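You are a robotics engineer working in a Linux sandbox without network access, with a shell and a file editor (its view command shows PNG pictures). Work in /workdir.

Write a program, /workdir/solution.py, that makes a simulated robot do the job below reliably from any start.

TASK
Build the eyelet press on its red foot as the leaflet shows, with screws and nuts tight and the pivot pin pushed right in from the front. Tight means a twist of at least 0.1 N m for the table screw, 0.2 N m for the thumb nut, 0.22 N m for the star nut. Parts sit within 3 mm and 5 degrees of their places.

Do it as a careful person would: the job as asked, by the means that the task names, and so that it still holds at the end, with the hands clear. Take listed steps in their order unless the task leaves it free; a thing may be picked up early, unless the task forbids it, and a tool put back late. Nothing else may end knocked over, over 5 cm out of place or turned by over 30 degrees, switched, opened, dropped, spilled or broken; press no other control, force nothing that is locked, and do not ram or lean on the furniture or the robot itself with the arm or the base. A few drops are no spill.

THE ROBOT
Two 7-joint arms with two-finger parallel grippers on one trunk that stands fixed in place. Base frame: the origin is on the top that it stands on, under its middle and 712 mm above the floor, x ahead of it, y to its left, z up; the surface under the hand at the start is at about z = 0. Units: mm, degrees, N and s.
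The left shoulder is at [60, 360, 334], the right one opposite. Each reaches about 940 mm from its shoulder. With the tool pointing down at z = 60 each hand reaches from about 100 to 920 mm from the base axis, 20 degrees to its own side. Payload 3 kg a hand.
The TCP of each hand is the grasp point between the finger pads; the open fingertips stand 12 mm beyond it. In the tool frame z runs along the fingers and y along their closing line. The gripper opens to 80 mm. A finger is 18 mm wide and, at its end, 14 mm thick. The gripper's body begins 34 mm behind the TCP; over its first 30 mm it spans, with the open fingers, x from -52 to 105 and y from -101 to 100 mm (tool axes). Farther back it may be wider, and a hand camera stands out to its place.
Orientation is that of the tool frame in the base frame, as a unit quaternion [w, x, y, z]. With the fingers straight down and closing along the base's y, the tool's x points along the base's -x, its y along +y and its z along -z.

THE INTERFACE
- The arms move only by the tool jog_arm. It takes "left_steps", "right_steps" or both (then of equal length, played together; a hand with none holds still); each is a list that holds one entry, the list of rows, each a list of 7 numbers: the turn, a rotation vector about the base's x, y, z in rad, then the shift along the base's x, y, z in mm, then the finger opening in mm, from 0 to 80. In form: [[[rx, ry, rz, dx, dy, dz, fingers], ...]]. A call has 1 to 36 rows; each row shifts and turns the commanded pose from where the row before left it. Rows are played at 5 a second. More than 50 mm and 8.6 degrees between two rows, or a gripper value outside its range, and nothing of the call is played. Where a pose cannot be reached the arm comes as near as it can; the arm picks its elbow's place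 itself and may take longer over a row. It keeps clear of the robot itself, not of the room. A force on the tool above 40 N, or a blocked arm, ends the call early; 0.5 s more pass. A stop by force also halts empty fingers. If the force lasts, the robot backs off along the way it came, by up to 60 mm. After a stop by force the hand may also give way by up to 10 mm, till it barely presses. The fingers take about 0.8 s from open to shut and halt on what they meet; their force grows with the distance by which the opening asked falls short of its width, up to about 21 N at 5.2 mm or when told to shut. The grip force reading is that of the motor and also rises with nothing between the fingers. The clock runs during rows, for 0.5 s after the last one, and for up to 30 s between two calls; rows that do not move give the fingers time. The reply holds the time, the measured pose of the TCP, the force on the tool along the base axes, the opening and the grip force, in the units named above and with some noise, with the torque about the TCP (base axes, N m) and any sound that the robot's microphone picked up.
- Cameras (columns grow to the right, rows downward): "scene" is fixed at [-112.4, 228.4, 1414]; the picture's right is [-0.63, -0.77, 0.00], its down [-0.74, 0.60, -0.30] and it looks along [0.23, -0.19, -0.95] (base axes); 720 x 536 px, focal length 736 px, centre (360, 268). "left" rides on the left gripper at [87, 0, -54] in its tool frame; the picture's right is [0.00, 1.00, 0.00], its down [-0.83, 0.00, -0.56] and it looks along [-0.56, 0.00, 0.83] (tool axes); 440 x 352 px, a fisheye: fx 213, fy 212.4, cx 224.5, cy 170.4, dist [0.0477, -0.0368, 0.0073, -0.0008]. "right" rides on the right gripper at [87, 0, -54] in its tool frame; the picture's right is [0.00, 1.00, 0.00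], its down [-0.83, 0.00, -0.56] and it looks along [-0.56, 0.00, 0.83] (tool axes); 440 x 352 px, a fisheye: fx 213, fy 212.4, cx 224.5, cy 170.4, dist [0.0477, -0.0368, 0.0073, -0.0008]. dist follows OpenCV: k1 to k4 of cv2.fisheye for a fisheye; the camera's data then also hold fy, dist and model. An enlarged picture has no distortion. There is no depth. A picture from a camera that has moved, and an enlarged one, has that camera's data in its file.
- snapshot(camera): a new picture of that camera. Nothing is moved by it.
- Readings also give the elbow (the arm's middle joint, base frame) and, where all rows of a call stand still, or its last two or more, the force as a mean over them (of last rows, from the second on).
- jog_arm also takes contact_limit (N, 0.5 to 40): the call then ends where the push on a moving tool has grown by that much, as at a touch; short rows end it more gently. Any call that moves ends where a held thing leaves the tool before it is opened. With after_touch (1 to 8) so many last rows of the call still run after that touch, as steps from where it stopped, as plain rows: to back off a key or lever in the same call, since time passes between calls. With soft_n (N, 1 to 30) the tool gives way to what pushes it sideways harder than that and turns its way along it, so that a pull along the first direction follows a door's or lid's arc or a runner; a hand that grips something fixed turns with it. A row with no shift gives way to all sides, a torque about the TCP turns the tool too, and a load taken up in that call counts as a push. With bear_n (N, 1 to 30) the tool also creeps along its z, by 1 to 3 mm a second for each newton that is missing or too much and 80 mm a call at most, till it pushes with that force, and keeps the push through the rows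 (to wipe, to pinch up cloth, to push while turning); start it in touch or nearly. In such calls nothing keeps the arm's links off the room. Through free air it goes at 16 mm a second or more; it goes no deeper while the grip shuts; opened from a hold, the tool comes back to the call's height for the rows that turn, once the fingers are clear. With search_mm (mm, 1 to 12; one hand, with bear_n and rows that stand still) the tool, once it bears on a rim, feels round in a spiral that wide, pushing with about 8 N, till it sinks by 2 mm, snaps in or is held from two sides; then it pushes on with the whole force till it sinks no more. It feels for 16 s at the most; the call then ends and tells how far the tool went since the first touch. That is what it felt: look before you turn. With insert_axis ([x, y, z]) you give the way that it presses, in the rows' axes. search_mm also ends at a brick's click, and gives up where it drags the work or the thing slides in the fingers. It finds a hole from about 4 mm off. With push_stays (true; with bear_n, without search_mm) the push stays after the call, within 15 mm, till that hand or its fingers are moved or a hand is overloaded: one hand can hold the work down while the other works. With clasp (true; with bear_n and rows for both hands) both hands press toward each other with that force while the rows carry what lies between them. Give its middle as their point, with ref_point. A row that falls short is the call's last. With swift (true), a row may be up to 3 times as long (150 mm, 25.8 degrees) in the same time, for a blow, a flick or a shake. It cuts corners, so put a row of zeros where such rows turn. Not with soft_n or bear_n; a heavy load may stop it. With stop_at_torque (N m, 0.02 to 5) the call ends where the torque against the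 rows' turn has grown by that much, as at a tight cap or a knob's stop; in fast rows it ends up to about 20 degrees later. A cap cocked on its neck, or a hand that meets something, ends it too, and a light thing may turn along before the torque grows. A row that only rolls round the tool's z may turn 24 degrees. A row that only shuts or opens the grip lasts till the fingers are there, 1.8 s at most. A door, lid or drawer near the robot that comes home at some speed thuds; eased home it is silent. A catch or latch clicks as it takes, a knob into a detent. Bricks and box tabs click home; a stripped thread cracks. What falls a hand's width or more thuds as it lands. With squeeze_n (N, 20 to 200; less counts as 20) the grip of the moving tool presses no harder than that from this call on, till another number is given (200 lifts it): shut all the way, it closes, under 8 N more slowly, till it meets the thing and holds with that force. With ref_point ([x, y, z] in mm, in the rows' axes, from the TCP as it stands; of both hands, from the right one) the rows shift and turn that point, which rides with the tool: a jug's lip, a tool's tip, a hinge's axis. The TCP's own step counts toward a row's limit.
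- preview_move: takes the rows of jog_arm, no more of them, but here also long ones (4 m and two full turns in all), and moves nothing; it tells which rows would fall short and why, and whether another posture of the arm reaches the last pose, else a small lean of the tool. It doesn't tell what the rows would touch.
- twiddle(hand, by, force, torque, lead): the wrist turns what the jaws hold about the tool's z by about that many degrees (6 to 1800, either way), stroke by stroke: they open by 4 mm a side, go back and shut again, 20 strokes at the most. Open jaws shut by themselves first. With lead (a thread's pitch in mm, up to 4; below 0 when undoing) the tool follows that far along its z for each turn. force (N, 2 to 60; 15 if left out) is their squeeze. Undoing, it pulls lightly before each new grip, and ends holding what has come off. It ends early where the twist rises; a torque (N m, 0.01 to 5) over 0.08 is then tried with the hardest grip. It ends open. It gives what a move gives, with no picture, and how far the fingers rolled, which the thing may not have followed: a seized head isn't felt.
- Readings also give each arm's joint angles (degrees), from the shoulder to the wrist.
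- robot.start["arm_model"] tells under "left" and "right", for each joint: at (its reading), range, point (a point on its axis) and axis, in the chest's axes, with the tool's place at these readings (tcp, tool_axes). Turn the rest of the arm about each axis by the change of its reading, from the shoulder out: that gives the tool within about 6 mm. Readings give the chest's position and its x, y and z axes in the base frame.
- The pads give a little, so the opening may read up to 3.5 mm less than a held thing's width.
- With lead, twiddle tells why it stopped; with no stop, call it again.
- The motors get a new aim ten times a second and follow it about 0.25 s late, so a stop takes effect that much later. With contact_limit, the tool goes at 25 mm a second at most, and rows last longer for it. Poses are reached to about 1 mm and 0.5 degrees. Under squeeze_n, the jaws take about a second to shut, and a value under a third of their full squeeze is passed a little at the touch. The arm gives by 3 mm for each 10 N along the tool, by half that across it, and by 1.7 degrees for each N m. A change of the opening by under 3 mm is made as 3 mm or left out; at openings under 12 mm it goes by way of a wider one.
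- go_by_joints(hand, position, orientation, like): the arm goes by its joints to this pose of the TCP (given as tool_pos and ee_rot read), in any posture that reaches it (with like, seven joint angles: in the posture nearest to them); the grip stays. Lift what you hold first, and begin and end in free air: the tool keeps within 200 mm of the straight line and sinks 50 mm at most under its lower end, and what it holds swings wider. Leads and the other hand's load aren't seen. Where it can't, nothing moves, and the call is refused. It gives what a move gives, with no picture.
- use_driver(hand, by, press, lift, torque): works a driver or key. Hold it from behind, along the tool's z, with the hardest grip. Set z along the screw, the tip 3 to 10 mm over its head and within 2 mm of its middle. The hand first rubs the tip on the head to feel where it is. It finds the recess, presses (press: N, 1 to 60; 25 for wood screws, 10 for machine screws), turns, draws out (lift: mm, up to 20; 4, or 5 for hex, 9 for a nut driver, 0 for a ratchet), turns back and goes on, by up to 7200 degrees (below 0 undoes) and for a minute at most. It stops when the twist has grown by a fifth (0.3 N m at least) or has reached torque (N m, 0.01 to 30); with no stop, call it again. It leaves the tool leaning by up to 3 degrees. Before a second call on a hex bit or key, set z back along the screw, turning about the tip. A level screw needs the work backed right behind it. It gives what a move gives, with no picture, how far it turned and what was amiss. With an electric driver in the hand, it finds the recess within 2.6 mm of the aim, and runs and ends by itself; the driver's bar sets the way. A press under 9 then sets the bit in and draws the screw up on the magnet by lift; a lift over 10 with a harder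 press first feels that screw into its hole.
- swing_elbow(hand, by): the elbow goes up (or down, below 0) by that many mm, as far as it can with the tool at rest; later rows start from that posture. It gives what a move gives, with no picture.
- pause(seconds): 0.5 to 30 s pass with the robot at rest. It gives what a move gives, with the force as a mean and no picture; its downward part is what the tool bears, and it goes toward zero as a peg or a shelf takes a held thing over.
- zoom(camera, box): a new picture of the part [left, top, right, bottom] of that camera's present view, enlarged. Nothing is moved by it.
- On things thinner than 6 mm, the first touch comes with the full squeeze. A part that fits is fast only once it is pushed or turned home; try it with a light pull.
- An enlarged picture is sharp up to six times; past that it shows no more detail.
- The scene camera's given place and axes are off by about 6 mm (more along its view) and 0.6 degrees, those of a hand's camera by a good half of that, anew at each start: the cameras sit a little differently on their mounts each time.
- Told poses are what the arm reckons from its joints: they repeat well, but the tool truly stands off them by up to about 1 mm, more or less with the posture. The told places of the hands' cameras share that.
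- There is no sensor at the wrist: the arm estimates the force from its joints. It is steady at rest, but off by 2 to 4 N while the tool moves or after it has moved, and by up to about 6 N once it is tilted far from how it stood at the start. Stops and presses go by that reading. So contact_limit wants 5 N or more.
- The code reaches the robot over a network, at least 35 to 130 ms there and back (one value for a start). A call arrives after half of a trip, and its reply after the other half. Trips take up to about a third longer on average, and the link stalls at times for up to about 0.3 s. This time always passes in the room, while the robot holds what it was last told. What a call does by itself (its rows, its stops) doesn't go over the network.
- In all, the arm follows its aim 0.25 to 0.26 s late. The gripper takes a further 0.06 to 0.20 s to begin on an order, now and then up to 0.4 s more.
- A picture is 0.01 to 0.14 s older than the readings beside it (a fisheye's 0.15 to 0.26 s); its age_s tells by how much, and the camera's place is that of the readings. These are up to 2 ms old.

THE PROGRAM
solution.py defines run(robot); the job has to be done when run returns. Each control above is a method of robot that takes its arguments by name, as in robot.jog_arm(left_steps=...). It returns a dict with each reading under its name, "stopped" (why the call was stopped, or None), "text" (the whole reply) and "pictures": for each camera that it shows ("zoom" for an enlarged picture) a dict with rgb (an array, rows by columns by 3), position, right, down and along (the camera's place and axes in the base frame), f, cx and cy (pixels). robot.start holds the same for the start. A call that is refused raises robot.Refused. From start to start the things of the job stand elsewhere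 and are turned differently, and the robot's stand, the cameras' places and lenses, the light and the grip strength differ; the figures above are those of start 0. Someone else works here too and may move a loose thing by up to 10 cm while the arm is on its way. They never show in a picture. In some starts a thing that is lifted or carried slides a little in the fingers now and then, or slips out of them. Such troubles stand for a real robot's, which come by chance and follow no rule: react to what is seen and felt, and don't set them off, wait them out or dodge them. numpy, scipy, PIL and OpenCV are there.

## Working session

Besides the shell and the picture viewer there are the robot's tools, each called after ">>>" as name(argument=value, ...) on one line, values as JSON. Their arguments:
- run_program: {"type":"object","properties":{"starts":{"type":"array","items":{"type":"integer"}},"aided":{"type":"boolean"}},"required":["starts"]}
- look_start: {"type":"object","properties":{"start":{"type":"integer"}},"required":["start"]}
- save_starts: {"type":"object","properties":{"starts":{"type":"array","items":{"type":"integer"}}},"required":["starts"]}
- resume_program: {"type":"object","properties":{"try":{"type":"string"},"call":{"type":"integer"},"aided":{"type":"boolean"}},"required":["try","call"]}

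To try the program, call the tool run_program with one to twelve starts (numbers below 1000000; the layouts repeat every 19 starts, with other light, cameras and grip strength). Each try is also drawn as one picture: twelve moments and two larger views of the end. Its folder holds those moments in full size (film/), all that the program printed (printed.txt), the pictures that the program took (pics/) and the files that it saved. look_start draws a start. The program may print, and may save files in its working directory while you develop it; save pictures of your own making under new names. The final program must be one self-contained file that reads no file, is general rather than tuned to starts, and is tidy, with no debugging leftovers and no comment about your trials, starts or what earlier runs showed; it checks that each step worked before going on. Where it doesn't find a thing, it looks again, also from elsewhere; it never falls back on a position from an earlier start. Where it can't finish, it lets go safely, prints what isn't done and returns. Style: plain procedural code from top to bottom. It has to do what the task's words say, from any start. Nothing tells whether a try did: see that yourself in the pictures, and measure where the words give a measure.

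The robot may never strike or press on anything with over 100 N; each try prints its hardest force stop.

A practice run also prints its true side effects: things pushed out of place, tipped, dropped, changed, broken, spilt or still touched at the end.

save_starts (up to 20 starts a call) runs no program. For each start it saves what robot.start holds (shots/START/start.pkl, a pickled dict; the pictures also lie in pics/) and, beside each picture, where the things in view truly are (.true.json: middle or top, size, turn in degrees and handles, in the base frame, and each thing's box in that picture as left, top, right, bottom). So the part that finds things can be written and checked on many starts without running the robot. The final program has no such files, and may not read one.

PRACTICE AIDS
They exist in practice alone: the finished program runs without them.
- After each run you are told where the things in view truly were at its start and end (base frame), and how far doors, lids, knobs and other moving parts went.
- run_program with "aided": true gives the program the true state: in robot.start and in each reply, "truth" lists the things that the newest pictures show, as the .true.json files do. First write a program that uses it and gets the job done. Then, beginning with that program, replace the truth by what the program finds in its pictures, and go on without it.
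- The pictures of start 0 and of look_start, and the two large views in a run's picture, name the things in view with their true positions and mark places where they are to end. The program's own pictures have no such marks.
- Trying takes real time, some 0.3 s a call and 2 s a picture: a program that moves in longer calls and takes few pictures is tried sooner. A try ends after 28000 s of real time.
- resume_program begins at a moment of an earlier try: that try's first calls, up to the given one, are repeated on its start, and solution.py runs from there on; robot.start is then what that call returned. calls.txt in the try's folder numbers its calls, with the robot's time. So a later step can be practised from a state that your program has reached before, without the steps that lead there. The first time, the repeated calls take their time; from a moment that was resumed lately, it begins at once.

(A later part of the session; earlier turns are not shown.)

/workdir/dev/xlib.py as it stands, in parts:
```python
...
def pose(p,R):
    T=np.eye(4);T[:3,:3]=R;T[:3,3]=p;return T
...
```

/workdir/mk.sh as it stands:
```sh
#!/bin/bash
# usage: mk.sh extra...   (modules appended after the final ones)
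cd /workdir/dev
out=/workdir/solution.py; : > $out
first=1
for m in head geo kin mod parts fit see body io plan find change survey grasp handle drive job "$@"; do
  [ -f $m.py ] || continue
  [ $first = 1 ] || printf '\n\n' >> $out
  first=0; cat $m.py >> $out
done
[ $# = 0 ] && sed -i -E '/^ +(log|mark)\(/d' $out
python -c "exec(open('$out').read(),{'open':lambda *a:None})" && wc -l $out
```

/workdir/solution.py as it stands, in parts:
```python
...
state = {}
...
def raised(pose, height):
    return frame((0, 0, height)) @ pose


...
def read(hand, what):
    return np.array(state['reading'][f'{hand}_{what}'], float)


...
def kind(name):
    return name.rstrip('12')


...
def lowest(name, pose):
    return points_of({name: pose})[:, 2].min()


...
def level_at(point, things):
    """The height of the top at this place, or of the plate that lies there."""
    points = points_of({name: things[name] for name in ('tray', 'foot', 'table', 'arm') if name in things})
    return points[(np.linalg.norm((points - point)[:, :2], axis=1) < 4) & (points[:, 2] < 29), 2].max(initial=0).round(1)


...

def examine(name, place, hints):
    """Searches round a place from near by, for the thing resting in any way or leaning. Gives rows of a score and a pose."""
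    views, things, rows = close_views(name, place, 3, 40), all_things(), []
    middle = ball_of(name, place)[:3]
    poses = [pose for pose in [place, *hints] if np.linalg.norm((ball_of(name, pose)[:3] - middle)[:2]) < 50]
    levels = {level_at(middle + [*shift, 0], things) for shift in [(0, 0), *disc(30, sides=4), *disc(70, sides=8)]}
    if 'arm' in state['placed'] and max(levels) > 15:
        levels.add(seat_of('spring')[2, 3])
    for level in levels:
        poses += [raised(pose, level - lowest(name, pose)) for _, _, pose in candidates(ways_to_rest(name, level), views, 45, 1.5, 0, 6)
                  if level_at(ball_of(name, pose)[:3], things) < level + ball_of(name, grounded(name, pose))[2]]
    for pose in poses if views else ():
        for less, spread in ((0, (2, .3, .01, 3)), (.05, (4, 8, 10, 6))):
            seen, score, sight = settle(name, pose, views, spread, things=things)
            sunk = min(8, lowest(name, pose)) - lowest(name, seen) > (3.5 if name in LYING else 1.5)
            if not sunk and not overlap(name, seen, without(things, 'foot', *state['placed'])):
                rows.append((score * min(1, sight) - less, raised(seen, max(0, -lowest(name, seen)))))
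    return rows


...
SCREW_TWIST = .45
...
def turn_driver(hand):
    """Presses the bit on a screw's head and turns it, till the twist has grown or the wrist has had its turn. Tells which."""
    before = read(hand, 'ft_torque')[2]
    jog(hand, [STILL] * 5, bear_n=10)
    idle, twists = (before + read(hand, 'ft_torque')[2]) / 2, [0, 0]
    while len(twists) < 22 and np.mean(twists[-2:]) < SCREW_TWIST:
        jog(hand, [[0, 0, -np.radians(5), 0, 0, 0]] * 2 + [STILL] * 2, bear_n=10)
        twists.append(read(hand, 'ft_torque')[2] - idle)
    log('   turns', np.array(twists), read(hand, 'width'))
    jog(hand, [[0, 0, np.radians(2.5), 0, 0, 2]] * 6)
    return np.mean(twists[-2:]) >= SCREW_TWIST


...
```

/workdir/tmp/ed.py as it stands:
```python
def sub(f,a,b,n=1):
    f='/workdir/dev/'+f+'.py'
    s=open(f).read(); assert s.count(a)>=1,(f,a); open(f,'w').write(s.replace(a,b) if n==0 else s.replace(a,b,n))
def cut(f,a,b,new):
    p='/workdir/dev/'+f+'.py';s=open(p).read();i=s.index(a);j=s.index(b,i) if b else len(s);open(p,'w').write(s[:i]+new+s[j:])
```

```bash
cd /workdir && sed -n 84,134p runs/074_start146/log.txt | grep -v "  > jog" | cut -c1-200; echo; sed -n 160,215p runs/074_start146/log.txt | grep -v "  > jog" | cut -c1-200; echo; grep -B42 "TROUBLE mount screw1 the screw1 did not stay" runs/073_start145/log.txt | grep -v "  > jog" | cut -c1-200
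```

```text
[269 262s]    fit collar [117, 153, 129, 143]  d [-0.21  0.02 -0.  ] [-0.  0. -0.] score 0.61 sight 4.00
[269 262s]    fit star [121, 161, 103, 147, 133]  d [ 0.02  0.15 -0.  ] [0.   0.   0.11] score 0.64 sight 4.00
[269 262s]    fit lever [148, 162, 121, 104, 122, 134]  d [-0.05  0.32 -0.  ] [ 0.   -0.   -0.04] score 0.58 sight 4.96
[269 262s] MARK search screw1
[269 262s]    found screw1 (575.8 176.9 2.5 | -9.9 55.0 -0.0) 0.46 0.45 0.44 0.41 0.36 0.36 0.31 0.17 0.13 0.10
[281 289s]    found screw1 (268.7 141.8 23.2 | 180.0 -0.0 -180.0) 0.35 0.25 0.24 0.24 0.22 0.21
[281 289s] EXAMINE screw1 [263.5  179.43   4.39] views 171 173 0.33 (268.7 141.9 22.0 | 180.0 -0.0 -180.0) 0.25 (269.2 142.3 22.8 | 179.9 -2.4 -174.8)
[294 314s]    found screw1 (274.5 -798.8 4.1 | -89.3 81.5 -0.0) 0.30 0.29 0.23 0.19 0.17 0.13
[294 314s] EXAMINE screw1 [ 268.97 -808.58    5.98] views 174 176 0.28 (274.0 -799.0 2.8 | -90.0 81.5 0.0) 0.26 (276.9 -812.9 22.2 | -180.0 -2.9 179.1)
[304 329s]    found screw1 (403.0 -290.0 3.3 | 0.0 0.0 0.0) 0.32 0.27 0.25 0.24 0.24 0.00
[304 329s]    found screw1 (396.5 -246.4 41.6 | 180.0 -0.0 180.0) 0.31 0.27 0.26 0.24 0.23 0.22
[304 329s]    found screw1 (397.6 -248.4 7.1 | -0.0 -0.0 -0.0) 0.58 0.35 0.33 0.32 0.31 0.27
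[304 329s] EXAMINE screw1 [ 397.97 -248.15   11.  ] views 177 179 0.52 (393.7 -253.6 8.3 | 53.9 19.8 0.2) 0.50 (397.1 -249.4 7.1 | -81.2 -2.3 -1.7)
[304 329s] RESULT screw1 ('(393.7 -253.6 8.3 | -126.1 -19.8 -0.2)', array([ 397.26, -249.28,   19.1 ]))
[304 329s] refresh  -> None cpu 22.8
[311 348s]    fit table [180, 181]  d [ 0.29 -0.88  0.01] [ 0.24 -0.16  0.31] score 0.81 sight 1.94
[311 348s] MARK mount table
[311 348s] plan_move screw1 <dict> <24> [(0.0 0.0 0.0 | 0.0 0.0 0.0)] 25.00 <function firm at 0x7f52dd9c6980> 36  -> <left tilt 15 cost 6 11 wait -45 at (399.6 -245.6 35.8 | -111.6 -4.1 -5.2) top [ 40
[321 368s]    fit screw1 [182]  d [ 0.48  0.2  -0.  ] [-0.  0. -0.] score 0.49 sight 1.00
[323 374s]    fit screw1 [183]  d [-0.1  -0.48  0.  ] [-0.    0.    0.01] score 0.52 sight 0.58
[326 379s]    fit screw1 [184] hold d [ 0.04  0.01 -0.  ] [-0.   -0.01 -0.  ] score 0.15 sight 0.19
[328 386s] take screw1 <left tilt 15 cost 6 11 wait -45 at (399.6 -245.6 35.8 | -111.6 -4.1 -5.2) top [ 400. -246.  161.]>  -> None cpu 0.3
[328 386s] MARK held screw1
[331 390s]    fit screw1 [185] hold d [-0.13  0.07  0.37] [-0.02 -0.33 -0.  ] score 0.38 sight 0.42
[332 395s] bring left <24> [(0.0 0.0 0.0 | 0.0 0.0 0.0)] 25.00  -> <left tilt 15 cost 1 0 wait -45 at (334.0 -6.8 45.2 | -74.9 15.1 -0.0) top [334.  -7. 170.]> cpu 1.0
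[335 397s]    fit screw1 [187] hold d [-0.13  0.05 -5.4 ] [-0.01 -0.09 -0.  ] score 0.20 sight 0.43
[335 397s]    fit screw1 [187] hold d [0.05 0.03 0.01] [-0.01 -0.   -0.  ] score 0.28 sight 0.42
[335 397s]    fit screw1 [186, 187] hold d [ 0.27 -0.05  0.  ] [ 0.02 -0.    0.  ] score 0.36 sight 0.85
[336 397s]    fit foot [186, 187, 188]  d [0.64 0.24 0.01] [ 0.   -0.   -0.09] score 0.52 sight 0.20
[339 401s] aim left screw1 (-0.0 0.0 0.0 | 15.0 0.0 0.0) [-0. -0. -1.]  -> (334.8 -6.8 45.2 | 105.0 -15.1 180.0) cpu 0.3
[341 401s]    fit table [189, 190]  d [ 0.67 -0.51  0.01] [-0.   -0.    0.18] score 0.68 sight 0.50
[341 401s]    off [-0.1  -0.75 -0.  ]
[344 406s]    probe (0, 0) [0.07 0.11 3.02]
[347 410s]    probe [1.3 0. ] [ 1.47 -0.19  3.12]
[350 414s]    probe [-0.65  1.13] [-1.13  0.71  2.92]
[354 419s]    probe [-0.65 -1.13] [-0.33 -1.49  3.12]
[358 424s]    probe [0.65 1.13] [1.07 0.91 2.92]
[362 430s]    probe [-1.3  0. ] [-1.53 -0.19  2.72]
[366 436s]    probe [ 0.65 -1.13] [ 1.27 -2.29  2.82]
[370 441s]    probe [2.4 0. ] [2.77 0.11 2.92]
[373 445s]    probe [1.84 1.54] [1.47 1.71 2.82]

[494 543s]    fit arm [203, 261, 216, 229, 245]  d [-0.11 -0.07 -0.01] [ 0.   -0.   -0.03] score 0.56 sight 4.87
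[494 543s]    fit spring [198, 214, 226, 246]  d [ 0.06 -0.11 -0.  ] [ 0.   -0.   -0.01] score 0.43 sight 4.00
[494 543s]    fit collar [209, 265, 219, 234, 250]  d [-0.22 -0.15 -0.  ] [-0.  0. -0.] score 0.57 sight 5.00
[494 543s]    fit star [227, 195, 239, 256]  d [-0.12  0.04 -0.  ] [ 0.   -0.    0.12] score 0.64 sight 3.00
[494 543s]    fit lever [213, 240, 224, 257, 196]  d [-0.22  0.26 -0.  ] [ 0.   -0.   -0.07] score 0.50 sight 5.00
[494 543s] MARK search screw1
[494 543s]    found screw1 (179.1 -89.2 20.8 | -180.0 0.0 -180.0) 0.54 0.51 0.47 0.42 0.37 0.34 0.33 0.25 0.22 0.20
[506 576s]    found screw1 (172.3 -88.1 2.8 | -20.8 81.5 0.0) 0.62 0.37 0.35 0.30 0.26 0.22
[506 576s] EXAMINE screw1 [186.61 -91.56  11.  ] views 268 270 0.56 (172.3 -88.1 2.8 | -20.9 81.5 0.0) 0.49 (172.6 -88.2 2.7 | -13.9 79.2 6.9)
[506 576s] RESULT screw1 ('(172.3 -88.1 2.8 | 159.1 -81.5 -0.0)', array([182.91, -93.22,   5.68]))
[506 576s] refresh  -> None cpu 16.6
[516 596s]    fit table [271, 272]  d [ 1.   -0.3  -0.84] [ 0.43 -0.61 -0.71] score 0.85 sight 1.31
[516 596s] MARK mount table
[516 596s] plan_move screw1 <dict> <24> [(0.0 0.0 0.0 | 0.0 0.0 0.0)] 25.00 <function firm at 0x7f52dd9c6980> 36  -> <left tilt -81 cost 3 15 wait -45 at (174.1 -88.8 13.2 | -20.9 0.0 0.0) top [174. -
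[526 626s]    fit screw1 [273]  d [ 0.09 -0.21 -0.  ] [-0.   -0.    0.04] score 0.56 sight 1.00
[528 632s]    fit screw1 [274]  d [-0.14  0.02 -0.  ] [ 0.    0.   -0.18] score 0.47 sight 1.00
[533 640s]    fit screw1 [275] hold d [-0.  0. -0.] [-0.  0. -0.] score 0.00 sight 0.00
[535 647s] meeting 0.3672855745905581 3 [ 22.07 -30.2    5.17 149.8   61.05  52.84 -99.  ] [ 28.92 -31.25  -1.02 148.99  56.58  51.45  85.  ]
[544 664s]    fit screw1 [277, 276] hold d [-0.09 -0.08  1.34] [-0.01  0.18  0.02] score 0.43 sight 0.97
[544 664s]    fit screw1 [277, 276] hold d [-0.42 -0.06  0.04] [-0.01  0.11  0.02] score 0.41 sight 0.97
[544 664s]    fit screw1 [277, 276] hold d [-0.45 -0.07  0.2 ] [-0.03  0.21  0.08] score 0.41 sight 0.97
[553 679s]    fit screw1 [279, 278] hold d [0.31 0.05 0.14] [-0.01  0.26  0.01] score 0.26 sight 0.86
[553 679s]    fit screw1 [279, 278] hold d [0.61 0.25 0.12] [-0.08  0.18  0.05] score 0.41 sight 0.86
[556 685s] hand_over left (0.0 0.0 29.2 | -0.0 -15.0 180.0) 11  -> None cpu 0.5
[556 685s] take screw1 <left tilt -81 cost 3 15 wait -45 at (174.1 -88.8 13.2 | -20.9 0.0 0.0) top [174. -89. 158.]>  -> None cpu 0.7
[556 685s] MARK held screw1
[559 689s]    fit screw1 [280] hold d [ 0.02 -0.02 -0.35] [ 0.01  0.09 -0.  ] score 0.38 sight 0.42
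[560 694s] bring right <24> [(0.0 0.0 0.0 | 0.0 0.0 0.0)] 25.00  -> <right tilt 15 cost 1 0 wait -45 at (334.4 -7.4 45.6 | -15.0 14.8 -0.1) top [334.  -7. 171.]> cpu 0.4
[563 695s]    fit screw1 [282] hold d [ 0.01 -0.08 -0.26] [ 0.02  0.05 -0.  ] score 0.42 sight 0.42
[563 695s]    fit screw1 [281, 282] hold d [-0.24 -0.07 -0.  ] [ 0.02 -0.   -0.  ] score 0.38 sight 0.84
[564 695s]    fit foot [281, 282, 283]  d [ 0.27 -0.01  0.  ] [-0.   -0.   -0.02] score 0.56 sight 0.39
[572 706s] aim right screw1 (-0.0 0.0 0.0 | -105.0 0.0 0.0) [-0. -0. -1.]  -> (334.5 -7.3 45.6 | 165.0 -14.8 -179.9) cpu 0.3
[574 706s]    fit table [284, 285]  d [0.88 0.08 0.02] [-0.   -0.   -0.73] score 0.74 sight 0.90
[574 706s]    off [0.95 0.09 0.  ]
[580 715s]    probe (0, 0) [-0.13  0.03 -1.92]
[582 718s]    probe (0, 0) [-0.64  0.25  0.08]
[582 718s] set_screw_in right screw1 (334.5 -7.3 45.6 | 165.0 -14.8 -179.9)  -> True cpu 0.1
[582 718s] left 0.0805057526448607
[587 727s]    fit screw1 [286, 287]  d [ 0.12  0.1  -0.14] [-0.01  0.14 -0.01] score 0.50 sight 1.38
[587 727s] MARK mount screw1
[587 727s] plan_move screw2 <dict> <24> [(0.0 0.0 0.0 | 0.0 0.0 0.0)] 25.00 <function firm at 0x7f52dd9c6980> 36  -> <left tilt 0 cost 1 1 wait -45 at (404.1 -291.1 35.0 | -126.3 0.0 0.0) top [ 404. -
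[597 746s]    fit screw2 [288]  d [ 0.43  1.24 -0.  ] [-0.  0.  0.] score 0.48 sight 0.62
[599 751s]    fit screw2 [289]  d [-0.39 -0.76 -0.  ] [0. 0. 0.] score 0.61 sight 0.63
[607 762s]    fit screw2 [290] hold d [-0.34 -0.03 -0.  ] [ 0.01 -0.01  0.  ] score 0.36 sight 0.22
[609 770s] take screw2 <left tilt 0 cost 1 1 wait -45 at (404.1 -291.1 35.0 | -126.3 0.0 0.0) top [ 404. -291.  160.]>  -> None cpu 0.4
[609 770s] MARK held screw2
[613 774s]    fit screw2 [291] hold d [ 0.04 -0.07  0.31] [0.03 0.1  0.  ] score 0.53 sight 0.45
[614 780s] bring left <24> [(0.0 0.0 0.0 | 0.0 0.0 0.0)] 25.00  -> <left tilt 0 cost 1 0 wait -45 at (334.1 -62.8 42.9 | -59.9 0.2 0.0) top [334. -63. 168.]> cpu 0.3
[617 781s]    fit screw2 [293] hold d [ 0.02  0.03 -0.09] [-0.    0.05 -0.  ] score 0.53 sight 0.45
[617 781s]    fit screw2 [292, 293] hold d [-0.1   0.03 -0.  ] [ 0.01 -0.   -0.  ] score 0.56 sight 0.90
[618 781s]    fit foot [292, 293, 294]  d [0.38 0.36 0.02] [ 0.   -0.   -0.04] score 0.53 sight 0.17
[623 788s] aim left screw2 (0.0 0.0 0.0 | 30.0 0.0 0.0) [-0. -0. -1.]  -> (334.3 -62.4 42.9 | 120.0 -0.2 180.0) cpu 0.3
[625 788s]    fit table [295, 296]  d [1.17 0.13 0.03] [-0.   -0.   -0.76] score 0.77 sight 1.02
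[625 788s]    off [ 0.43 -0.22  0.  ]
[628 793s]    probe (0, 0) [-0.04  0.17 -1.72]

[184 214s] MARK held screw1
[185 216s]   > go_by_joints heard: thud / stopped (left hand): the held thing left the tool; the commanded pose is now the measured one
[185 216s] bring left <24> [(0.0 0.0 0.0 | 0.0 0.0 0.0)] 25.00 RAISED Blocked('the left arm was stopped on its way')
[185 216s] TROUBLE mount screw1 the left arm was stopped on its way
[185 216s] MARK trouble
[274 257s]    fit tray [112, 129, 141, 155, 169]  d [-0.09 -0.32  0.01] [ 0.   -0.    0.15] score 0.64 sight 4.19
[274 257s]    fit driver [166, 106, 125, 138, 152]  d [-0.05 -0.1  -0.  ] [-0.   -0.   -0.01] score 0.56 sight 4.00
[274 257s]    fit table [113, 129, 142, 156]  d [-0.  -0.3  0. ] [ 0.   -0.   -0.03] score 0.67 sight 4.00
[274 257s]    fit anvil [111, 141, 154, 168]  d [-0.02 -1.04  0.  ] [ 0. -0. -0.] score 0.60 sight 4.00
[274 257s]    fit guide [157, 166, 115, 131, 144]  d [-0.14 -0.06 -0.  ] [ 0.  -0.   0.1] score 0.67 sight 4.25
[274 257s]    fit thumb [105, 125, 137, 151, 165]  d [ 0.03 -0.2   0.  ] [ 0. -0. -0.] score 0.68 sight 5.00
[274 257s]    fit tube [166, 107, 126, 139, 153]  d [-0.1   0.01 -0.  ] [0.   0.   0.03] score 0.65 sight 4.00
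[274 257s]    fit arm [114, 157, 130, 143]  d [-0.1  -0.08 -0.  ] [0.   0.   0.06] score 0.52 sight 4.00
[274 257s]    fit spring [166, 115, 144, 157, 131]  d [0.18 0.15 0.  ] [ 0. -0.  0.] score 0.46 sight 3.39
[274 257s]    fit collar [107, 139, 153, 166, 126]  d [0.04 0.16 0.  ] [-0.  0. -0.] score 0.61 sight 4.00
[274 257s]    fit star [105, 125, 137, 165, 151]  d [-0.31 -0.55  0.  ] [ 0.   -0.    0.07] score 0.65 sight 4.00
[274 257s]    fit lever [117, 145, 158, 171]  d [-0.51 -0.36 -0.  ] [ 0.   -0.    0.01] score 0.49 sight 3.72
[274 257s] MARK search screw1
[274 257s]    found screw1 (599.0 155.2 2.9 | 98.5 81.5 0.0) 0.51 0.51 0.47 0.43 0.42 0.39 0.38 0.36 0.31 0.26
[284 281s]    found screw1 (186.0 -281.9 3.5 | -83.2 81.5 0.0) 0.57 0.39 0.34 0.34 0.21 0.20
[284 281s] EXAMINE screw1 [ 185.26 -294.34   11.  ] views 175 177 0.51 (185.8 -281.8 2.8 | -84.0 81.5 0.0) 0.46 (186.0 -282.0 3.4 | -81.2 80.8 2.1)
[284 281s] RESULT screw1 ('(185.8 -281.8 2.8 | 96.0 -81.5 -0.0)', array([ 187.88, -292.9 ,    5.74]))
[284 281s] refresh  -> None cpu 16.9
[291 296s]    fit table [178, 179]  d [ 0.29 -0.01  0.15] [ 0.11 -0.3  -0.08] score 0.78 sight 2.00
[291 296s] MARK mount table
[291 296s] plan_move screw1 <dict> <24> [(0.0 0.0 0.0 | 0.0 0.0 0.0)] 25.00 <function firm at 0x7f851797a8e0> 36  -> None cpu 0.8
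[291 296s] plan_move screw1 <dict> <32> {limit=36 anyhow=False} -> None cpu 0.9
[291 296s] plan_move screw1 <dict> <32> {limit=36 anyhow=True} -> None cpu 2.0
[291 296s] plan_move screw1 <dict> <24> [(0.0 0.0 0.0 | 0.0 0.0 0.0)] 25.00 <function firm at 0x7f851797a8e0> 55  -> None cpu 0.8
[291 296s] plan_move screw1 <dict> <32> {limit=55 anyhow=False} -> None cpu 0.9
[291 296s] plan_move screw1 <dict> <32> {limit=55 anyhow=True} -> <left tilt -42 cost 15 43 wait -80 at (186.5 -294.8 16.6 | -130.0 -30.0 0.0) top [ 231. -241.  163.]> cpu 5.4
[291 296s] plan_move screw1 <dict> <24> [(0.0 0.0 0.0 | 0.0 0.0 0.0)] 25.00 <function firm at 0x7f851797a8e0> 55  -> <right tilt -81 cost 1 14 wait -45 at (225.1 47.7 13.2 | -129.0 0.0 0.0) top [225. 
[300 336s]    fit screw1 [180]  d [ 1.05 -0.68 -0.  ] [-0.   -0.   -0.16] score 0.71 sight 1.00
[302 343s]    fit screw1 [181]  d [-0.07 -0.23  0.  ] [-0.   -0.   -0.28] score 0.63 sight 1.00
[307 351s]    fit screw1 [182] hold d [-0.01  0.   -0.  ] [-0. -0.  0.] score 0.09 sight 0.26
[309 359s] take screw1 <left tilt -42 cost 15 43 wait -80 at (186.5 -294.8 16.6 | -130.0 -30.0 0.0) top [ 231. -241.  163.]>  -> None cpu 0.3
[313 364s]    fit screw1 [183] hold d [ 0.02 -0.   -6.34] [ 0.    0.14 -0.  ] score 0.08 sight 0.21
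[313 364s]    fit screw1 [183] hold d [-0.01  0.01 -0.01] [-0.   -0.01 -0.  ] score 0.09 sight 0.26
[314 370s] bring left <65>  -> <left tilt -42 cost 1 0 wait -80 at (217.4 39.6 16.8 | -175.0 -29.9 -0.0) top [217.  40. 162.]> cpu 0.4
[320 383s]    fit screw1 [184, 185]  d [0.05 0.13 0.01] [-0.    0.   -0.02] score 0.14 sight 2.00
[320 383s] set_down left <65> RAISED Trouble('the screw1 did not stay where it was put')
[320 383s] TROUBLE mount screw1 the screw1 did not stay where it was put
```

```bash
cd /workdir && cp -r dev dev_old15 && cat > tmp/e1.py <<'E'
exec(open('/workdir/tmp/ed.py').read())
sub('survey',"""                rows.append((score * min(1, sight) - less, raised(seen, max(0, -lowest(name, seen)))))
""","""                rows.append((score * min(1, sight) - less - .1 * beside_hole(name, seen, hints), raised(seen, max(0, -lowest(name, seen)))))
""")
sub('survey',"def examine(name, place, hints):",'''def beside_hole(name, pose, hints):
    """Whether this is a screw whose tip would be deep in a plate, away from the holes that the hints are at."""
    return (kind(name) == 'screw' and pose[2, 2] > .7 and level_at(pose[:3, 3], state['things']) > pose[2, 3] + 5
            and all(np.linalg.norm((pose - hint)[:2, 3]) > 4 for hint in hints))


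def examine(name, place, hints):''')
sub('drive',"""    while len(twists) < 22 and np.mean(twists[-2:]) < SCREW_TWIST:
""","""    while len(twists) < 22 and growth < SCREW_TWIST:
""")
sub('drive',"""    idle, twists = (before + read(hand, 'ft_torque')[2]) / 2, [0, 0]
""","""    idle, twists, growth = (before + read(hand, 'ft_torque')[2]) / 2, [0, 0], 0
""")
sub('drive',"""[2] - idle)
""","""[2] - idle)
        growth = np.mean(twists[-2:]) - min(0, np.median(twists[:-2]))
""")
sub('drive',"    return np.mean(twists[-2:]) >= SCREW_TWIST","    return growth >= SCREW_TWIST")
E
python tmp/e1.py; diff -r dev dev_old15; ./mk.sh debug step t2 && echo "CLOCK_CAP = 5500" >> solution.py
```

```text
diff -r dev/drive.py dev_old15/drive.py
68,69c68,69
<     idle, twists, growth = (before + read(hand, 'ft_torque')[2]) / 2, [0, 0], 0
<     while len(twists) < 22 and growth < SCREW_TWIST:
---
>     idle, twists = (before + read(hand, 'ft_torque')[2]) / 2, [0, 0]
>     while len(twists) < 22 and np.mean(twists[-2:]) < SCREW_TWIST:
72d71
<         growth = np.mean(twists[-2:]) - min(0, np.median(twists[:-2]))
75c74
<     return growth >= SCREW_TWIST
---
>     return np.mean(twists[-2:]) >= SCREW_TWIST
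diff -r dev/survey.py dev_old15/survey.py
186,191d185
< def beside_hole(name, pose, hints):
<     """Whether this is a screw whose tip would be deep in a plate, away from the holes that the hints are at."""
<     return (kind(name) == 'screw' and pose[2, 2] > .7 and level_at(pose[:3, 3], state['things']) > pose[2, 3] + 5
<             and all(np.linalg.norm((pose - hint)[:2, 3]) > 4 for hint in hints))
< 
< 
208c202
<                 rows.append((score * min(1, sight) - less - .1 * beside_hole(name, seen, hints), raised(seen, max(0, -lowest(name, seen)))))
---
>                 rows.append((score * min(1, sight) - less, raised(seen, max(0, -lowest(name, seen)))))
2629 /workdir/solution.py
```

>>> run_program(starts=[147,148,149,150,151,152,153])

```text
start 147: the program ran to its end; ended at 1363 s after 1231 calls; force stops 0; side effects: none; picture: runs/075_start147/film.png
truly, at the start (base frame, mm): press table middle [297.0, 180.0, 4.0], turned 108.0 degrees; eyelet anvil middle [276.0, -48.0, 17.0], turned -63.0 degrees; edge guide middle [112.0, 223.0, 9.0], turned -30.0 degrees; spacer tube middle [223.0, 168.0, 30.0], turned -73.0 degrees; press arm middle [407.0, 181.0, 39.0], turned 103.0 degrees; clamp collar middle [187.0, 334.0, 4.0], turned -51.0 degrees; return spring middle [257.0, 261.0, 13.0], turned -47.0 degrees; press ram middle [405.0, -305.0, 52.0], turned -95.0 degrees; press lever middle [488.0, -393.0, 11.0], turned 164.0 degrees; pivot pin middle [310.0, -295.0, 20.0], turned -95.0 degrees; table screw middle [417.0, -161.0, 19.0], turned -95.0 degrees; table screw middle [413.0, -203.0, 19.0], turned -95.0 degrees; thumb nut middle [155.0, -152.0, 8.0], turned -104.0 degrees; star nut middle [122.0, -215.0, 8.0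], turned 18.0 degrees; desk fan vanes middle [414.0, 443.0, 265.0], turned to 0.0 degrees (shut 0.0, open 180.0); desk fan plug middle [685.0, 230.0, 160.0], turned -90.0 degrees
truly, at the end (base frame, mm): press table middle [334.0, 65.0, 24.0], turned 90.0 degrees; eyelet anvil middle [276.0, -48.0, 17.0], turned -63.0 degrees; edge guide middle [112.0, 223.0, 9.0], turned -30.0 degrees; spacer tube middle [499.0, 239.0, 30.0], turned -88.0 degrees; press arm middle [407.0, 181.0, 39.0], turned 103.0 degrees; clamp collar middle [187.0, 334.0, 4.0], turned -51.0 degrees; return spring middle [257.0, 261.0, 13.0], turned -47.0 degrees; press ram middle [405.0, -305.0, 52.0], turned -95.0 degrees; press lever middle [488.0, -393.0, 11.0], turned 164.0 degrees; pivot pin middle [310.0, -295.0, 20.0], turned -95.0 degrees; table screw middle [334.0, 93.0, 27.0], turned 58.0 degrees; table screw middle [398.0, -285.0, 12.0], turned 89.0 degrees; thumb nut middle [155.0, -152.0, 8.0], turned -104.0 degrees; star nut middle [122.0, -215.0, 8.0], turned 18.0 degrees; desk fan vanes middle [414.0, 443.0, 265.0], turned to 0.0 degrees (shut 0.0, open 180.0)
truly, parts that move: desk fan vanes turns from 0 (shut) to 180 (open) degrees: 0 at the start, 0 to 0 on the way, 0 at the end; desk fan speed dial turns from 0 (shut) to 120 (open) degrees: 0 at the start, 0 to 0 on the way, 0 at the end
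table: the right hand was stopped: stopped in row 13 (right hand): the held thing left the tool; the commanded pose is now the measured one
screw2: the left hand was stopped: stopped in row 21 (left hand): the held thing left the tool; the commanded pose is now the measured one
screw2: no way to take the screw2
screw2: no way to take the screw2
screw2: no way to take the screw2
screw2: no way to take the screw2
screw2: no way to take the screw2
screw2: no way to take the screw2
screw2: no way to take the screw2
screw2: no way to take the screw2
not done: mount screw2
not done: run down screw2
not done: run down screw1
not done: drive screw1
not done: drive screw2
not done: put back driver
not done: mount anvil
not done: mount guide
not done: mount thumb
not done: run down thumb
not done: mount tube
not done: clear ground arm
not done: mount arm
not done: mount spring
not done: mount collar
not done: mount ram
not done: mount star
not done: run down star
not done: mount lever
not done: mount pin
not done: straighten lever
END [3, 4, 5, 6, 7, 8, 9, 10, 11, 12, 13, 14, 15, 16, 17, 18, 19, 20, 21, 22, 23]

start 148: the program ran to its end; ended at 2957 s after 1927 calls; force stops 0; side effects: none; picture: runs/075_start148/film.png
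truly, at the start (base frame, mm): press table middle [303.0, 131.0, 4.0], turned -94.0 degrees; eyelet anvil middle [501.0, -484.0, 17.0], turned 69.0 degrees; edge guide middle [169.0, 65.0, 9.0], turned -93.0 degrees; spacer tube middle [197.0, 176.0, 30.0], turned 172.0 degrees; press arm middle [422.0, 104.0, 39.0], turned -85.0 degrees; clamp collar middle [121.0, 234.0, 4.0], turned -21.0 degrees; return spring middle [228.0, 265.0, 13.0], turned 46.0 degrees; press ram middle [412.0, -396.0, 52.0], turned -87.0 degrees; press lever middle [285.0, -468.0, 11.0], turned 10.0 degrees; pivot pin middle [316.0, -399.0, 20.0], turned -87.0 degrees; table screw middle [404.0, -251.0, 19.0], turned -87.0 degrees; table screw middle [406.0, -294.0, 19.0], turned -87.0 degrees; thumb nut middle [222.0, -224.0, 8.0], turned -100.0 degrees; star nut middle [211.0, -287.0, 8.0], turned -83.0 degrees; desk fan plug middle [685.0, 130.0, 160.0], turned -90.0 degrees; desk fan vanes middle [414.0, 344.0, 265.0], turned to 0.0 degrees (shut 0.0, open 180.0)
truly, at the end (base frame, mm): press table middle [334.0, -36.0, 24.0], turned 90.0 degrees; eyelet anvil middle [334.0, -35.0, 25.0], turned 53.0 degrees; edge guide middle [335.0, -94.0, 29.0], turned -90.0 degrees; spacer tube middle [334.0, -152.0, 50.0], turned -179.0 degrees; press arm middle [334.0, -94.0, 119.0], turned -90.0 degrees; clamp collar middle [333.0, -153.0, 106.0], turned -21.0 degrees; return spring middle [334.0, -35.0, 115.0], turned 164.0 degrees; press ram middle [334.0, -35.0, 94.0], turned 60.0 degrees; press lever middle [334.0, -26.0, 145.0], turned -90.0 degrees; pivot pin middle [333.0, -85.0, 145.0], turned -90.0 degrees; table screw middle [334.0, -7.0, 21.0], turned -109.0 degrees; thumb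 nut middle [334.0, -98.0, 38.0], turned -129.0 degrees; star nut middle [334.0, -152.0, 118.0], turned 61.0 degrees; desk fan vanes middle [414.0, 344.0, 265.0], turned to 0.0 degrees (shut 0.0, open 180.0)
truly, parts that move: desk fan vanes turns from 0 (shut) to 180 (open) degrees: 0 at the start, 0 to 0 on the way, 0 at the end; desk fan speed dial turns from 0 (shut) to 120 (open) degrees: 0 at the start, 0 to 0 on the way, 0 at the end
screw1: the left hand was stopped: stopped in row 11 (left hand): the held thing left the tool; the commanded pose is now the measured one
screw1: the screw1 did not stay where it was put
thumb: the left arm was stopped on its way
thumb: the right hand was stopped: stopped in row 4 (right hand): the held thing left the tool; the commanded pose is now the measured one
thumb nut: tightened with 0.35 N m
star nut: tightened with 0.53 N m
END []

start 149: the program ran to its end; ended at 2722 s after 1601 calls; force stops 0; side effects: none; picture: runs/075_start149/film.png
truly, at the start (base frame, mm): press table middle [323.0, 282.0, 4.0], turned 124.0 degrees; eyelet anvil middle [428.0, 77.0, 17.0], turned 112.0 degrees; edge guide middle [224.0, 393.0, 9.0], turned -141.0 degrees; spacer tube middle [239.0, 264.0, 30.0], turned 70.0 degrees; press arm middle [465.0, 346.0, 39.0], turned 13.0 degrees; clamp collar middle [83.0, 468.0, 4.0], turned -74.0 degrees; return spring middle [211.0, 324.0, 13.0], turned -15.0 degrees; press ram middle [412.0, -221.0, 52.0], turned -87.0 degrees; press lever middle [307.0, -88.0, 16.0], turned 121.0 degrees; pivot pin middle [316.0, -224.0, 20.0], turned -87.0 degrees; table screw middle [404.0, -76.0, 19.0], turned -87.0 degrees; table screw middle [406.0, -119.0, 19.0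], turned -87.0 degrees; thumb nut middle [265.0, 11.0, 8.0], turned -84.0 degrees; star nut middle [159.0, -151.0, 8.0], turned -98.0 degrees; desk fan vanes middle [414.0, 543.0, 265.0], turned to 0.0 degrees (shut 0.0, open 180.0); leaflet middle [573.0, 9.0, 133.0], turned -85.0 degrees
truly, at the end (base frame, mm): press table middle [334.0, 164.0, 24.0], turned -90.0 degrees; eyelet anvil middle [335.0, 165.0, 25.0], turned -169.0 degrees; edge guide middle [335.0, 106.0, 29.0], turned -91.0 degrees; spacer tube middle [334.0, 48.0, 50.0], turned 0.0 degrees; press arm middle [335.0, 106.0, 119.0], turned -91.0 degrees; clamp collar middle [333.0, 47.0, 106.0], turned 129.0 degrees; return spring middle [336.0, 164.0, 115.0], turned 179.0 degrees; press ram middle [335.0, 164.0, 94.0], turned -17.0 degrees; press lever middle [335.0, 174.0, 145.0], turned -89.0 degrees; pivot pin middle [334.0, 114.0, 145.0], turned -91.0 degrees; table screw middle [334.0, 193.0, 21.0], turned -155.0 degrees; table screw middle [334.0, 137.0, 21.0], turned 119.0 degrees; thumb nut middle [334.0, 102.0, 38.0], turned 158.0 degrees; star nut middle [334.0, 48.0, 118.0], turned -116.0 degrees
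truly, parts that move: desk fan vanes turns from 0 (shut) to 180 (open) degrees: 0 at the start, 0 to 0 on the way, 0 at the end; desk fan speed dial turns from 0 (shut) to 120 (open) degrees: 0 at the start, 0 to 0 on the way, 0 at the end
thumb nut: tightened with 0.37 N m
ram: the right hand was stopped: stopped in row 5 (right hand): the held thing left the tool; the commanded pose is now the measured one
star nut: tightened with 0.53 N m
END []

start 150: the program ran to its end; ended at 3223 s after 2058 calls; force stops 0; side effects: none; picture: runs/075_start150/film.png
truly, at the start (base frame, mm): press table middle [241.0, -116.0, 4.0], turned -55.0 degrees; eyelet anvil middle [498.0, -593.0, 17.0], turned -86.0 degrees; edge guide middle [504.0, -76.0, 9.0], turned -111.0 degrees; spacer tube middle [268.0, 25.0, 30.0], turned 171.0 degrees; press arm middle [399.0, -79.0, 39.0], turned -90.0 degrees; clamp collar middle [81.0, -5.0, 4.0], turned -20.0 degrees; return spring middle [147.0, -3.0, 13.0], turned -71.0 degrees; press ram middle [413.0, -630.0, 52.0], turned -88.0 degrees; press lever middle [47.0, -617.0, 11.0], turned 46.0 degrees; pivot pin middle [317.0, -631.0, 20.0], turned -88.0 degrees; table screw middle [409.0, -485.0, 19.0], turned -88.0 degrees; table screw middle [410.0, -528.0, 19.0], turned -88.0 degrees; thumb nut middle [316.0, -424.0, 8.0], turned -76.0 degrees; star nut middle [160.0, -457.0, 8.0], turned -54.0 degrees; desk fan plug middle [685.0, -70.0, 160.0], turned -90.0 degrees; desk fan vanes middle [414.0, 144.0, 265.0], turned to 0.0 degrees (shut 0.0, open 180.0)
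truly, at the end (base frame, mm): press table middle [334.0, -236.0, 24.0], turned -89.0 degrees; eyelet anvil middle [334.0, -235.0, 25.0], turned 92.0 degrees; edge guide middle [335.0, -295.0, 29.0], turned -90.0 degrees; spacer tube middle [334.0, -352.0, 50.0], turned -90.0 degrees; press arm middle [335.0, -294.0, 119.0], turned -90.0 degrees; clamp collar middle [334.0, -353.0, 106.0], turned -82.0 degrees; return spring middle [335.0, -235.0, 115.0], turned -10.0 degrees; press ram middle [336.0, -235.0, 94.0], turned 30.0 degrees; press lever middle [335.0, -226.0, 145.0], turned -90.0 degrees; pivot pin middle [334.0, -285.0, 145.0], turned -90.0 degrees; table screw middle [334.0, -207.0, 21.0], turned -93.0 degrees; table screw middle [334.0, -263.0, 21.0], turned 43.0 degrees; thumb nut middle [334.0, -298.0, 38.0], turned -62.0 degrees; star nut middle [334.0, -352.0, 118.0], turned -61.0 degrees; desk fan vanes middle [414.0, 144.0, 265.0], turned to 0.0 degrees (shut 0.0, open 180.0)
truly, parts that move: desk fan vanes turns from 0 (shut) to 180 (open) degrees: 0 at the start, 0 to 0 on the way, 0 at the end; desk fan speed dial turns from 0 (shut) to 120 (open) degrees: 0 at the start, 0 to 0 on the way, 0 at the end
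screw2: the right arm was stopped on its way
guide: no free way for the right arm
guide: the guide did not go home
thumb nut: tightened with 0.37 N m
star nut: tightened with 0.55 N m
END []

start 151: the program ran to its end; ended at 2534 s after 1436 calls; force stops 0; side effects: none; picture: runs/075_start151/film.png
truly, at the start (base frame, mm): press table middle [123.0, 90.0, 4.0], turned -28.0 degrees; eyelet anvil middle [94.0, -173.0, 17.0], turned 41.0 degrees; edge guide middle [182.0, 252.0, 9.0], turned 27.0 degrees; spacer tube middle [252.0, 105.0, 30.0], turned -178.0 degrees; press arm middle [421.0, 109.0, 39.0], turned -89.0 degrees; clamp collar middle [322.0, 93.0, 4.0], turned -78.0 degrees; return spring middle [241.0, 317.0, 13.0], turned 133.0 degrees; press ram middle [422.0, -452.0, 52.0], turned -85.0 degrees; press lever middle [426.0, -146.0, 11.0], turned -111.0 degrees; pivot pin middle [327.0, -459.0, 20.0], turned -85.0 degrees; table screw middle [409.0, -308.0, 19.0], turned -85.0 degrees; table screw middle [413.0, -351.0, 19.0], turned -85.0 degrees; thumb nut middle [244.0, -234.0, 8.0], turned 81.0 degrees; star nut middle [159.0, -238.0, 8.0], turned 105.0 degrees; desk fan vanes middle [414.0, 344.0, 265.0], turned to 0.0 degrees (shut 0.0, open 180.0); desk fan plug middle [685.0, 130.0, 160.0], turned -90.0 degrees
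truly, at the end (base frame, mm): press table middle [335.0, -35.0, 24.0], turned 90.0 degrees; eyelet anvil middle [334.0, -35.0, 25.0], turned 85.0 degrees; edge guide middle [333.0, -94.0, 29.0], turned -90.0 degrees; spacer tube middle [334.0, -152.0, 50.0], turned 89.0 degrees; press arm middle [334.0, -94.0, 119.0], turned -90.0 degrees; clamp collar middle [334.0, -153.0, 106.0], turned -77.0 degrees; return spring middle [335.0, -35.0, 115.0], turned -136.0 degrees; press ram middle [335.0, -35.0, 94.0], turned 135.0 degrees; press lever middle [334.0, -26.0, 145.0], turned -89.0 degrees; pivot pin middle [334.0, -85.0, 145.0], turned -90.0 degrees; table screw middle [334.0, -7.0, 21.0], turned 156.0 degrees; table screw middle [334.0, -63.0, 21.0], turned -169.0 degrees; thumb nut middle [334.0, -98.0, 38.0], turned 107.0 degrees; star nut middle [334.0, -152.0, 118.0], turned 58.0 degrees; desk fan vanes middle [414.0, 344.0, 265.0], turned to 0.0 degrees (shut 0.0, open 180.0)
truly, parts that move: desk fan vanes turns from 0 (shut) to 180 (open) degrees: 0 at the start, 0 to 0 on the way, 0 at the end; desk fan speed dial turns from 0 (shut) to 120 (open) degrees: 0 at the start, 0 to 0 on the way, 0 at the end
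thumb nut: tightened with 0.49 N m
star nut: tightened with 0.55 N m
END []

start 152: the program ran to its end; ended at 2179 s after 1648 calls; force stops 1, the hardest at 40 N; side effects: none; picture: runs/075_start152/film.png
truly, at the start (base frame, mm): press table middle [210.0, 265.0, 4.0], turned 10.0 degrees; eyelet anvil middle [362.0, -200.0, 17.0], turned 131.0 degrees; edge guide middle [218.0, 109.0, 9.0], turned 87.0 degrees; spacer tube middle [340.0, 147.0, 30.0], turned 178.0 degrees; press arm middle [91.0, 177.0, 39.0], turned 126.0 degrees; clamp collar middle [397.0, 121.0, 4.0], turned -113.0 degrees; return spring middle [450.0, 143.0, 13.0], turned 111.0 degrees; press ram middle [413.0, -403.0, 52.0], turned -84.0 degrees; press lever middle [306.0, -518.0, 11.0], turned 23.0 degrees; pivot pin middle [317.0, -410.0, 20.0], turned -84.0 degrees; table screw middle [399.0, -258.0, 19.0], turned -84.0 degrees; table screw middle [403.0, -301.0, 19.0], turned -84.0 degrees; thumb nut middle [187.0, -267.0, 8.0], turned -87.0 degrees; star nut middle [186.0, -352.0, 8.0], turned -65.0 degrees; desk fan vanes middle [414.0, 344.0, 265.0], turned to 0.0 degrees (shut 0.0, open 180.0); desk fan plug middle [685.0, 130.0, 160.0], turned -90.0 degrees
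truly, at the end (base frame, mm): press table middle [334.0, -35.0, 24.0], turned 90.0 degrees; eyelet anvil middle [334.0, -35.0, 25.0], turned 131.0 degrees; edge guide middle [334.0, -94.0, 29.0], turned -90.0 degrees; spacer tube middle [340.0, 147.0, 30.0], turned 178.0 degrees; press arm middle [91.0, 177.0, 39.0], turned 126.0 degrees; clamp collar middle [397.0, 121.0, 4.0], turned -113.0 degrees; return spring middle [450.0, 143.0, 13.0], turned 111.0 degrees; press ram middle [413.0, -403.0, 52.0], turned -84.0 degrees; press lever middle [306.0, -518.0, 11.0], turned 23.0 degrees; pivot pin middle [317.0, -410.0, 20.0], turned -84.0 degrees; table screw middle [334.0, -7.0, 21.0], turned 73.0 degrees; table screw middle [334.0, -63.0, 21.0], turned -168.0 degrees; thumb nut middle [680.0, 190.0, 13.0], turned -170.0 degrees; star nut middle [186.0, -352.0, 8.0], turned -65.0 degrees; desk fan vanes middle [414.0, 344.0, 265.0], turned to 0.0 degrees (shut 0.0, open 180.0)
truly, parts that move: desk fan vanes turns from 0 (shut) to 180 (open) degrees: 0 at the start, 0 to 0 on the way, 0 at the end; desk fan speed dial turns from 0 (shut) to 120 (open) degrees: 0 at the start, 0 to 0 on the way, 0 at the end
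thumb: the right arm was stopped on its way
thumb: the right hand was stopped: stopped in row 24 (right hand): the force on the tool changed by as much as was asked; the commanded pose now lies on the row's line, as far along as the tool got
thumb: the right hand was stopped: stopped in row 23 (right hand): the force on the tool changed by as much as was asked; the commanded pose now lies on the row's line, as far along as the tool got
thumb: the right hand was stopped: stopped in row 24 (right hand): the force on the tool changed by as much as was asked; the commanded pose now lies on the row's line, as far along as the tool got
thumb: no way to take the thumb
thumb: no way to take the thumb
thumb: no way to take the thumb
thumb: no way to take the thumb
thumb: the left hand was stopped: stopped in row 23 (left hand): the force on the tool changed by as much as was asked; the commanded pose now lies on the row's line, as far along as the tool got
not done: mount thumb
not done: run down thumb
not done: mount tube
not done: clear ground arm
not done: mount arm
not done: mount spring
not done: mount collar
not done: mount ram
not done: mount star
not done: run down star
not done: mount lever
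not done: mount pin
not done: straighten lever
END [11, 12, 13, 14, 15, 16, 17, 18, 19, 20, 21, 22, 23]

start 153: the program ran to its end; ended at 2721 s after 1775 calls; force stops 1, the hardest at 40 N; side effects: none; picture: runs/075_start153/film.png
truly, at the start (base frame, mm): press table middle [182.0, 279.0, 4.0], turned 168.0 degrees; eyelet anvil middle [299.0, -261.0, 25.0], turned -23.0 degrees; edge guide middle [135.0, 164.0, 9.0], turned 122.0 degrees; spacer tube middle [544.0, 240.0, 30.0], turned -148.0 degrees; press arm middle [370.0, 187.0, 39.0], turned -69.0 degrees; clamp collar middle [261.0, 365.0, 4.0], turned 90.0 degrees; return spring middle [281.0, 177.0, 13.0], turned -3.0 degrees; press ram middle [396.0, -317.0, 52.0], turned -90.0 degrees; press lever middle [522.0, -330.0, 11.0], turned -156.0 degrees; pivot pin middle [300.0, -314.0, 20.0], turned -90.0 degrees; table screw middle [396.0, -172.0, 19.0], turned -90.0 degrees; table screw middle [396.0, -215.0, 19.0], turned -90.0 degrees; thumb nut middle [156.0, -116.0, 8.0], turned -33.0 degrees; star nut middle [218.0, -268.0, 8.0], turned -53.0 degrees; desk fan vanes middle [414.0, 444.0, 265.0], turned to 0.0 degrees (shut 0.0, open 180.0); desk fan plug middle [685.0, 230.0, 160.0], turned -90.0 degrees
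truly, at the end (base frame, mm): press table middle [334.0, 65.0, 24.0], turned -90.0 degrees; eyelet anvil middle [334.0, 64.0, 25.0], turned -83.0 degrees; edge guide middle [335.0, 6.0, 29.0], turned -90.0 degrees; spacer tube middle [334.0, -52.0, 50.0], turned 0.0 degrees; press arm middle [334.0, 6.0, 119.0], turned -90.0 degrees; clamp collar middle [334.0, -53.0, 106.0], turned 75.0 degrees; return spring middle [334.0, 64.0, 115.0], turned -2.0 degrees; press ram middle [335.0, 64.0, 94.0], turned -46.0 degrees; press lever middle [334.0, 74.0, 145.0], turned -90.0 degrees; pivot pin middle [334.0, 15.0, 145.0], turned -90.0 degrees; table screw middle [334.0, 93.0, 21.0], turned 136.0 degrees; table screw middle [334.0, 37.0, 21.0], turned 124.0 degrees; thumb nut middle [334.0, 2.0, 38.0], turned 169.0 degrees; star nut middle [334.0, -52.0, 118.0], turned 58.0 degrees; desk fan vanes middle [414.0, 444.0, 265.0], turned to -0.2 degrees (shut 0.0, open 180.0)
truly, parts that move: desk fan vanes turns from 0 (shut) to 180 (open) degrees: 0 at the start, -0.2 to 0 on the way, -0.2 at the end; desk fan speed dial turns from 0 (shut) to 120 (open) degrees: 0 at the start, 0 to 0 on the way, 0 at the end
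driver: the right arm was stopped on its way
guide: the guide is not where it was
thumb nut: tightened with 0.43 N m
tube: the left hand was stopped: stopped in row 19 (left hand): the force on the tool changed by as much as was asked; the commanded pose now lies on the row's line, as far along as the tool got
star nut: tightened with 0.55 N m
END []
```

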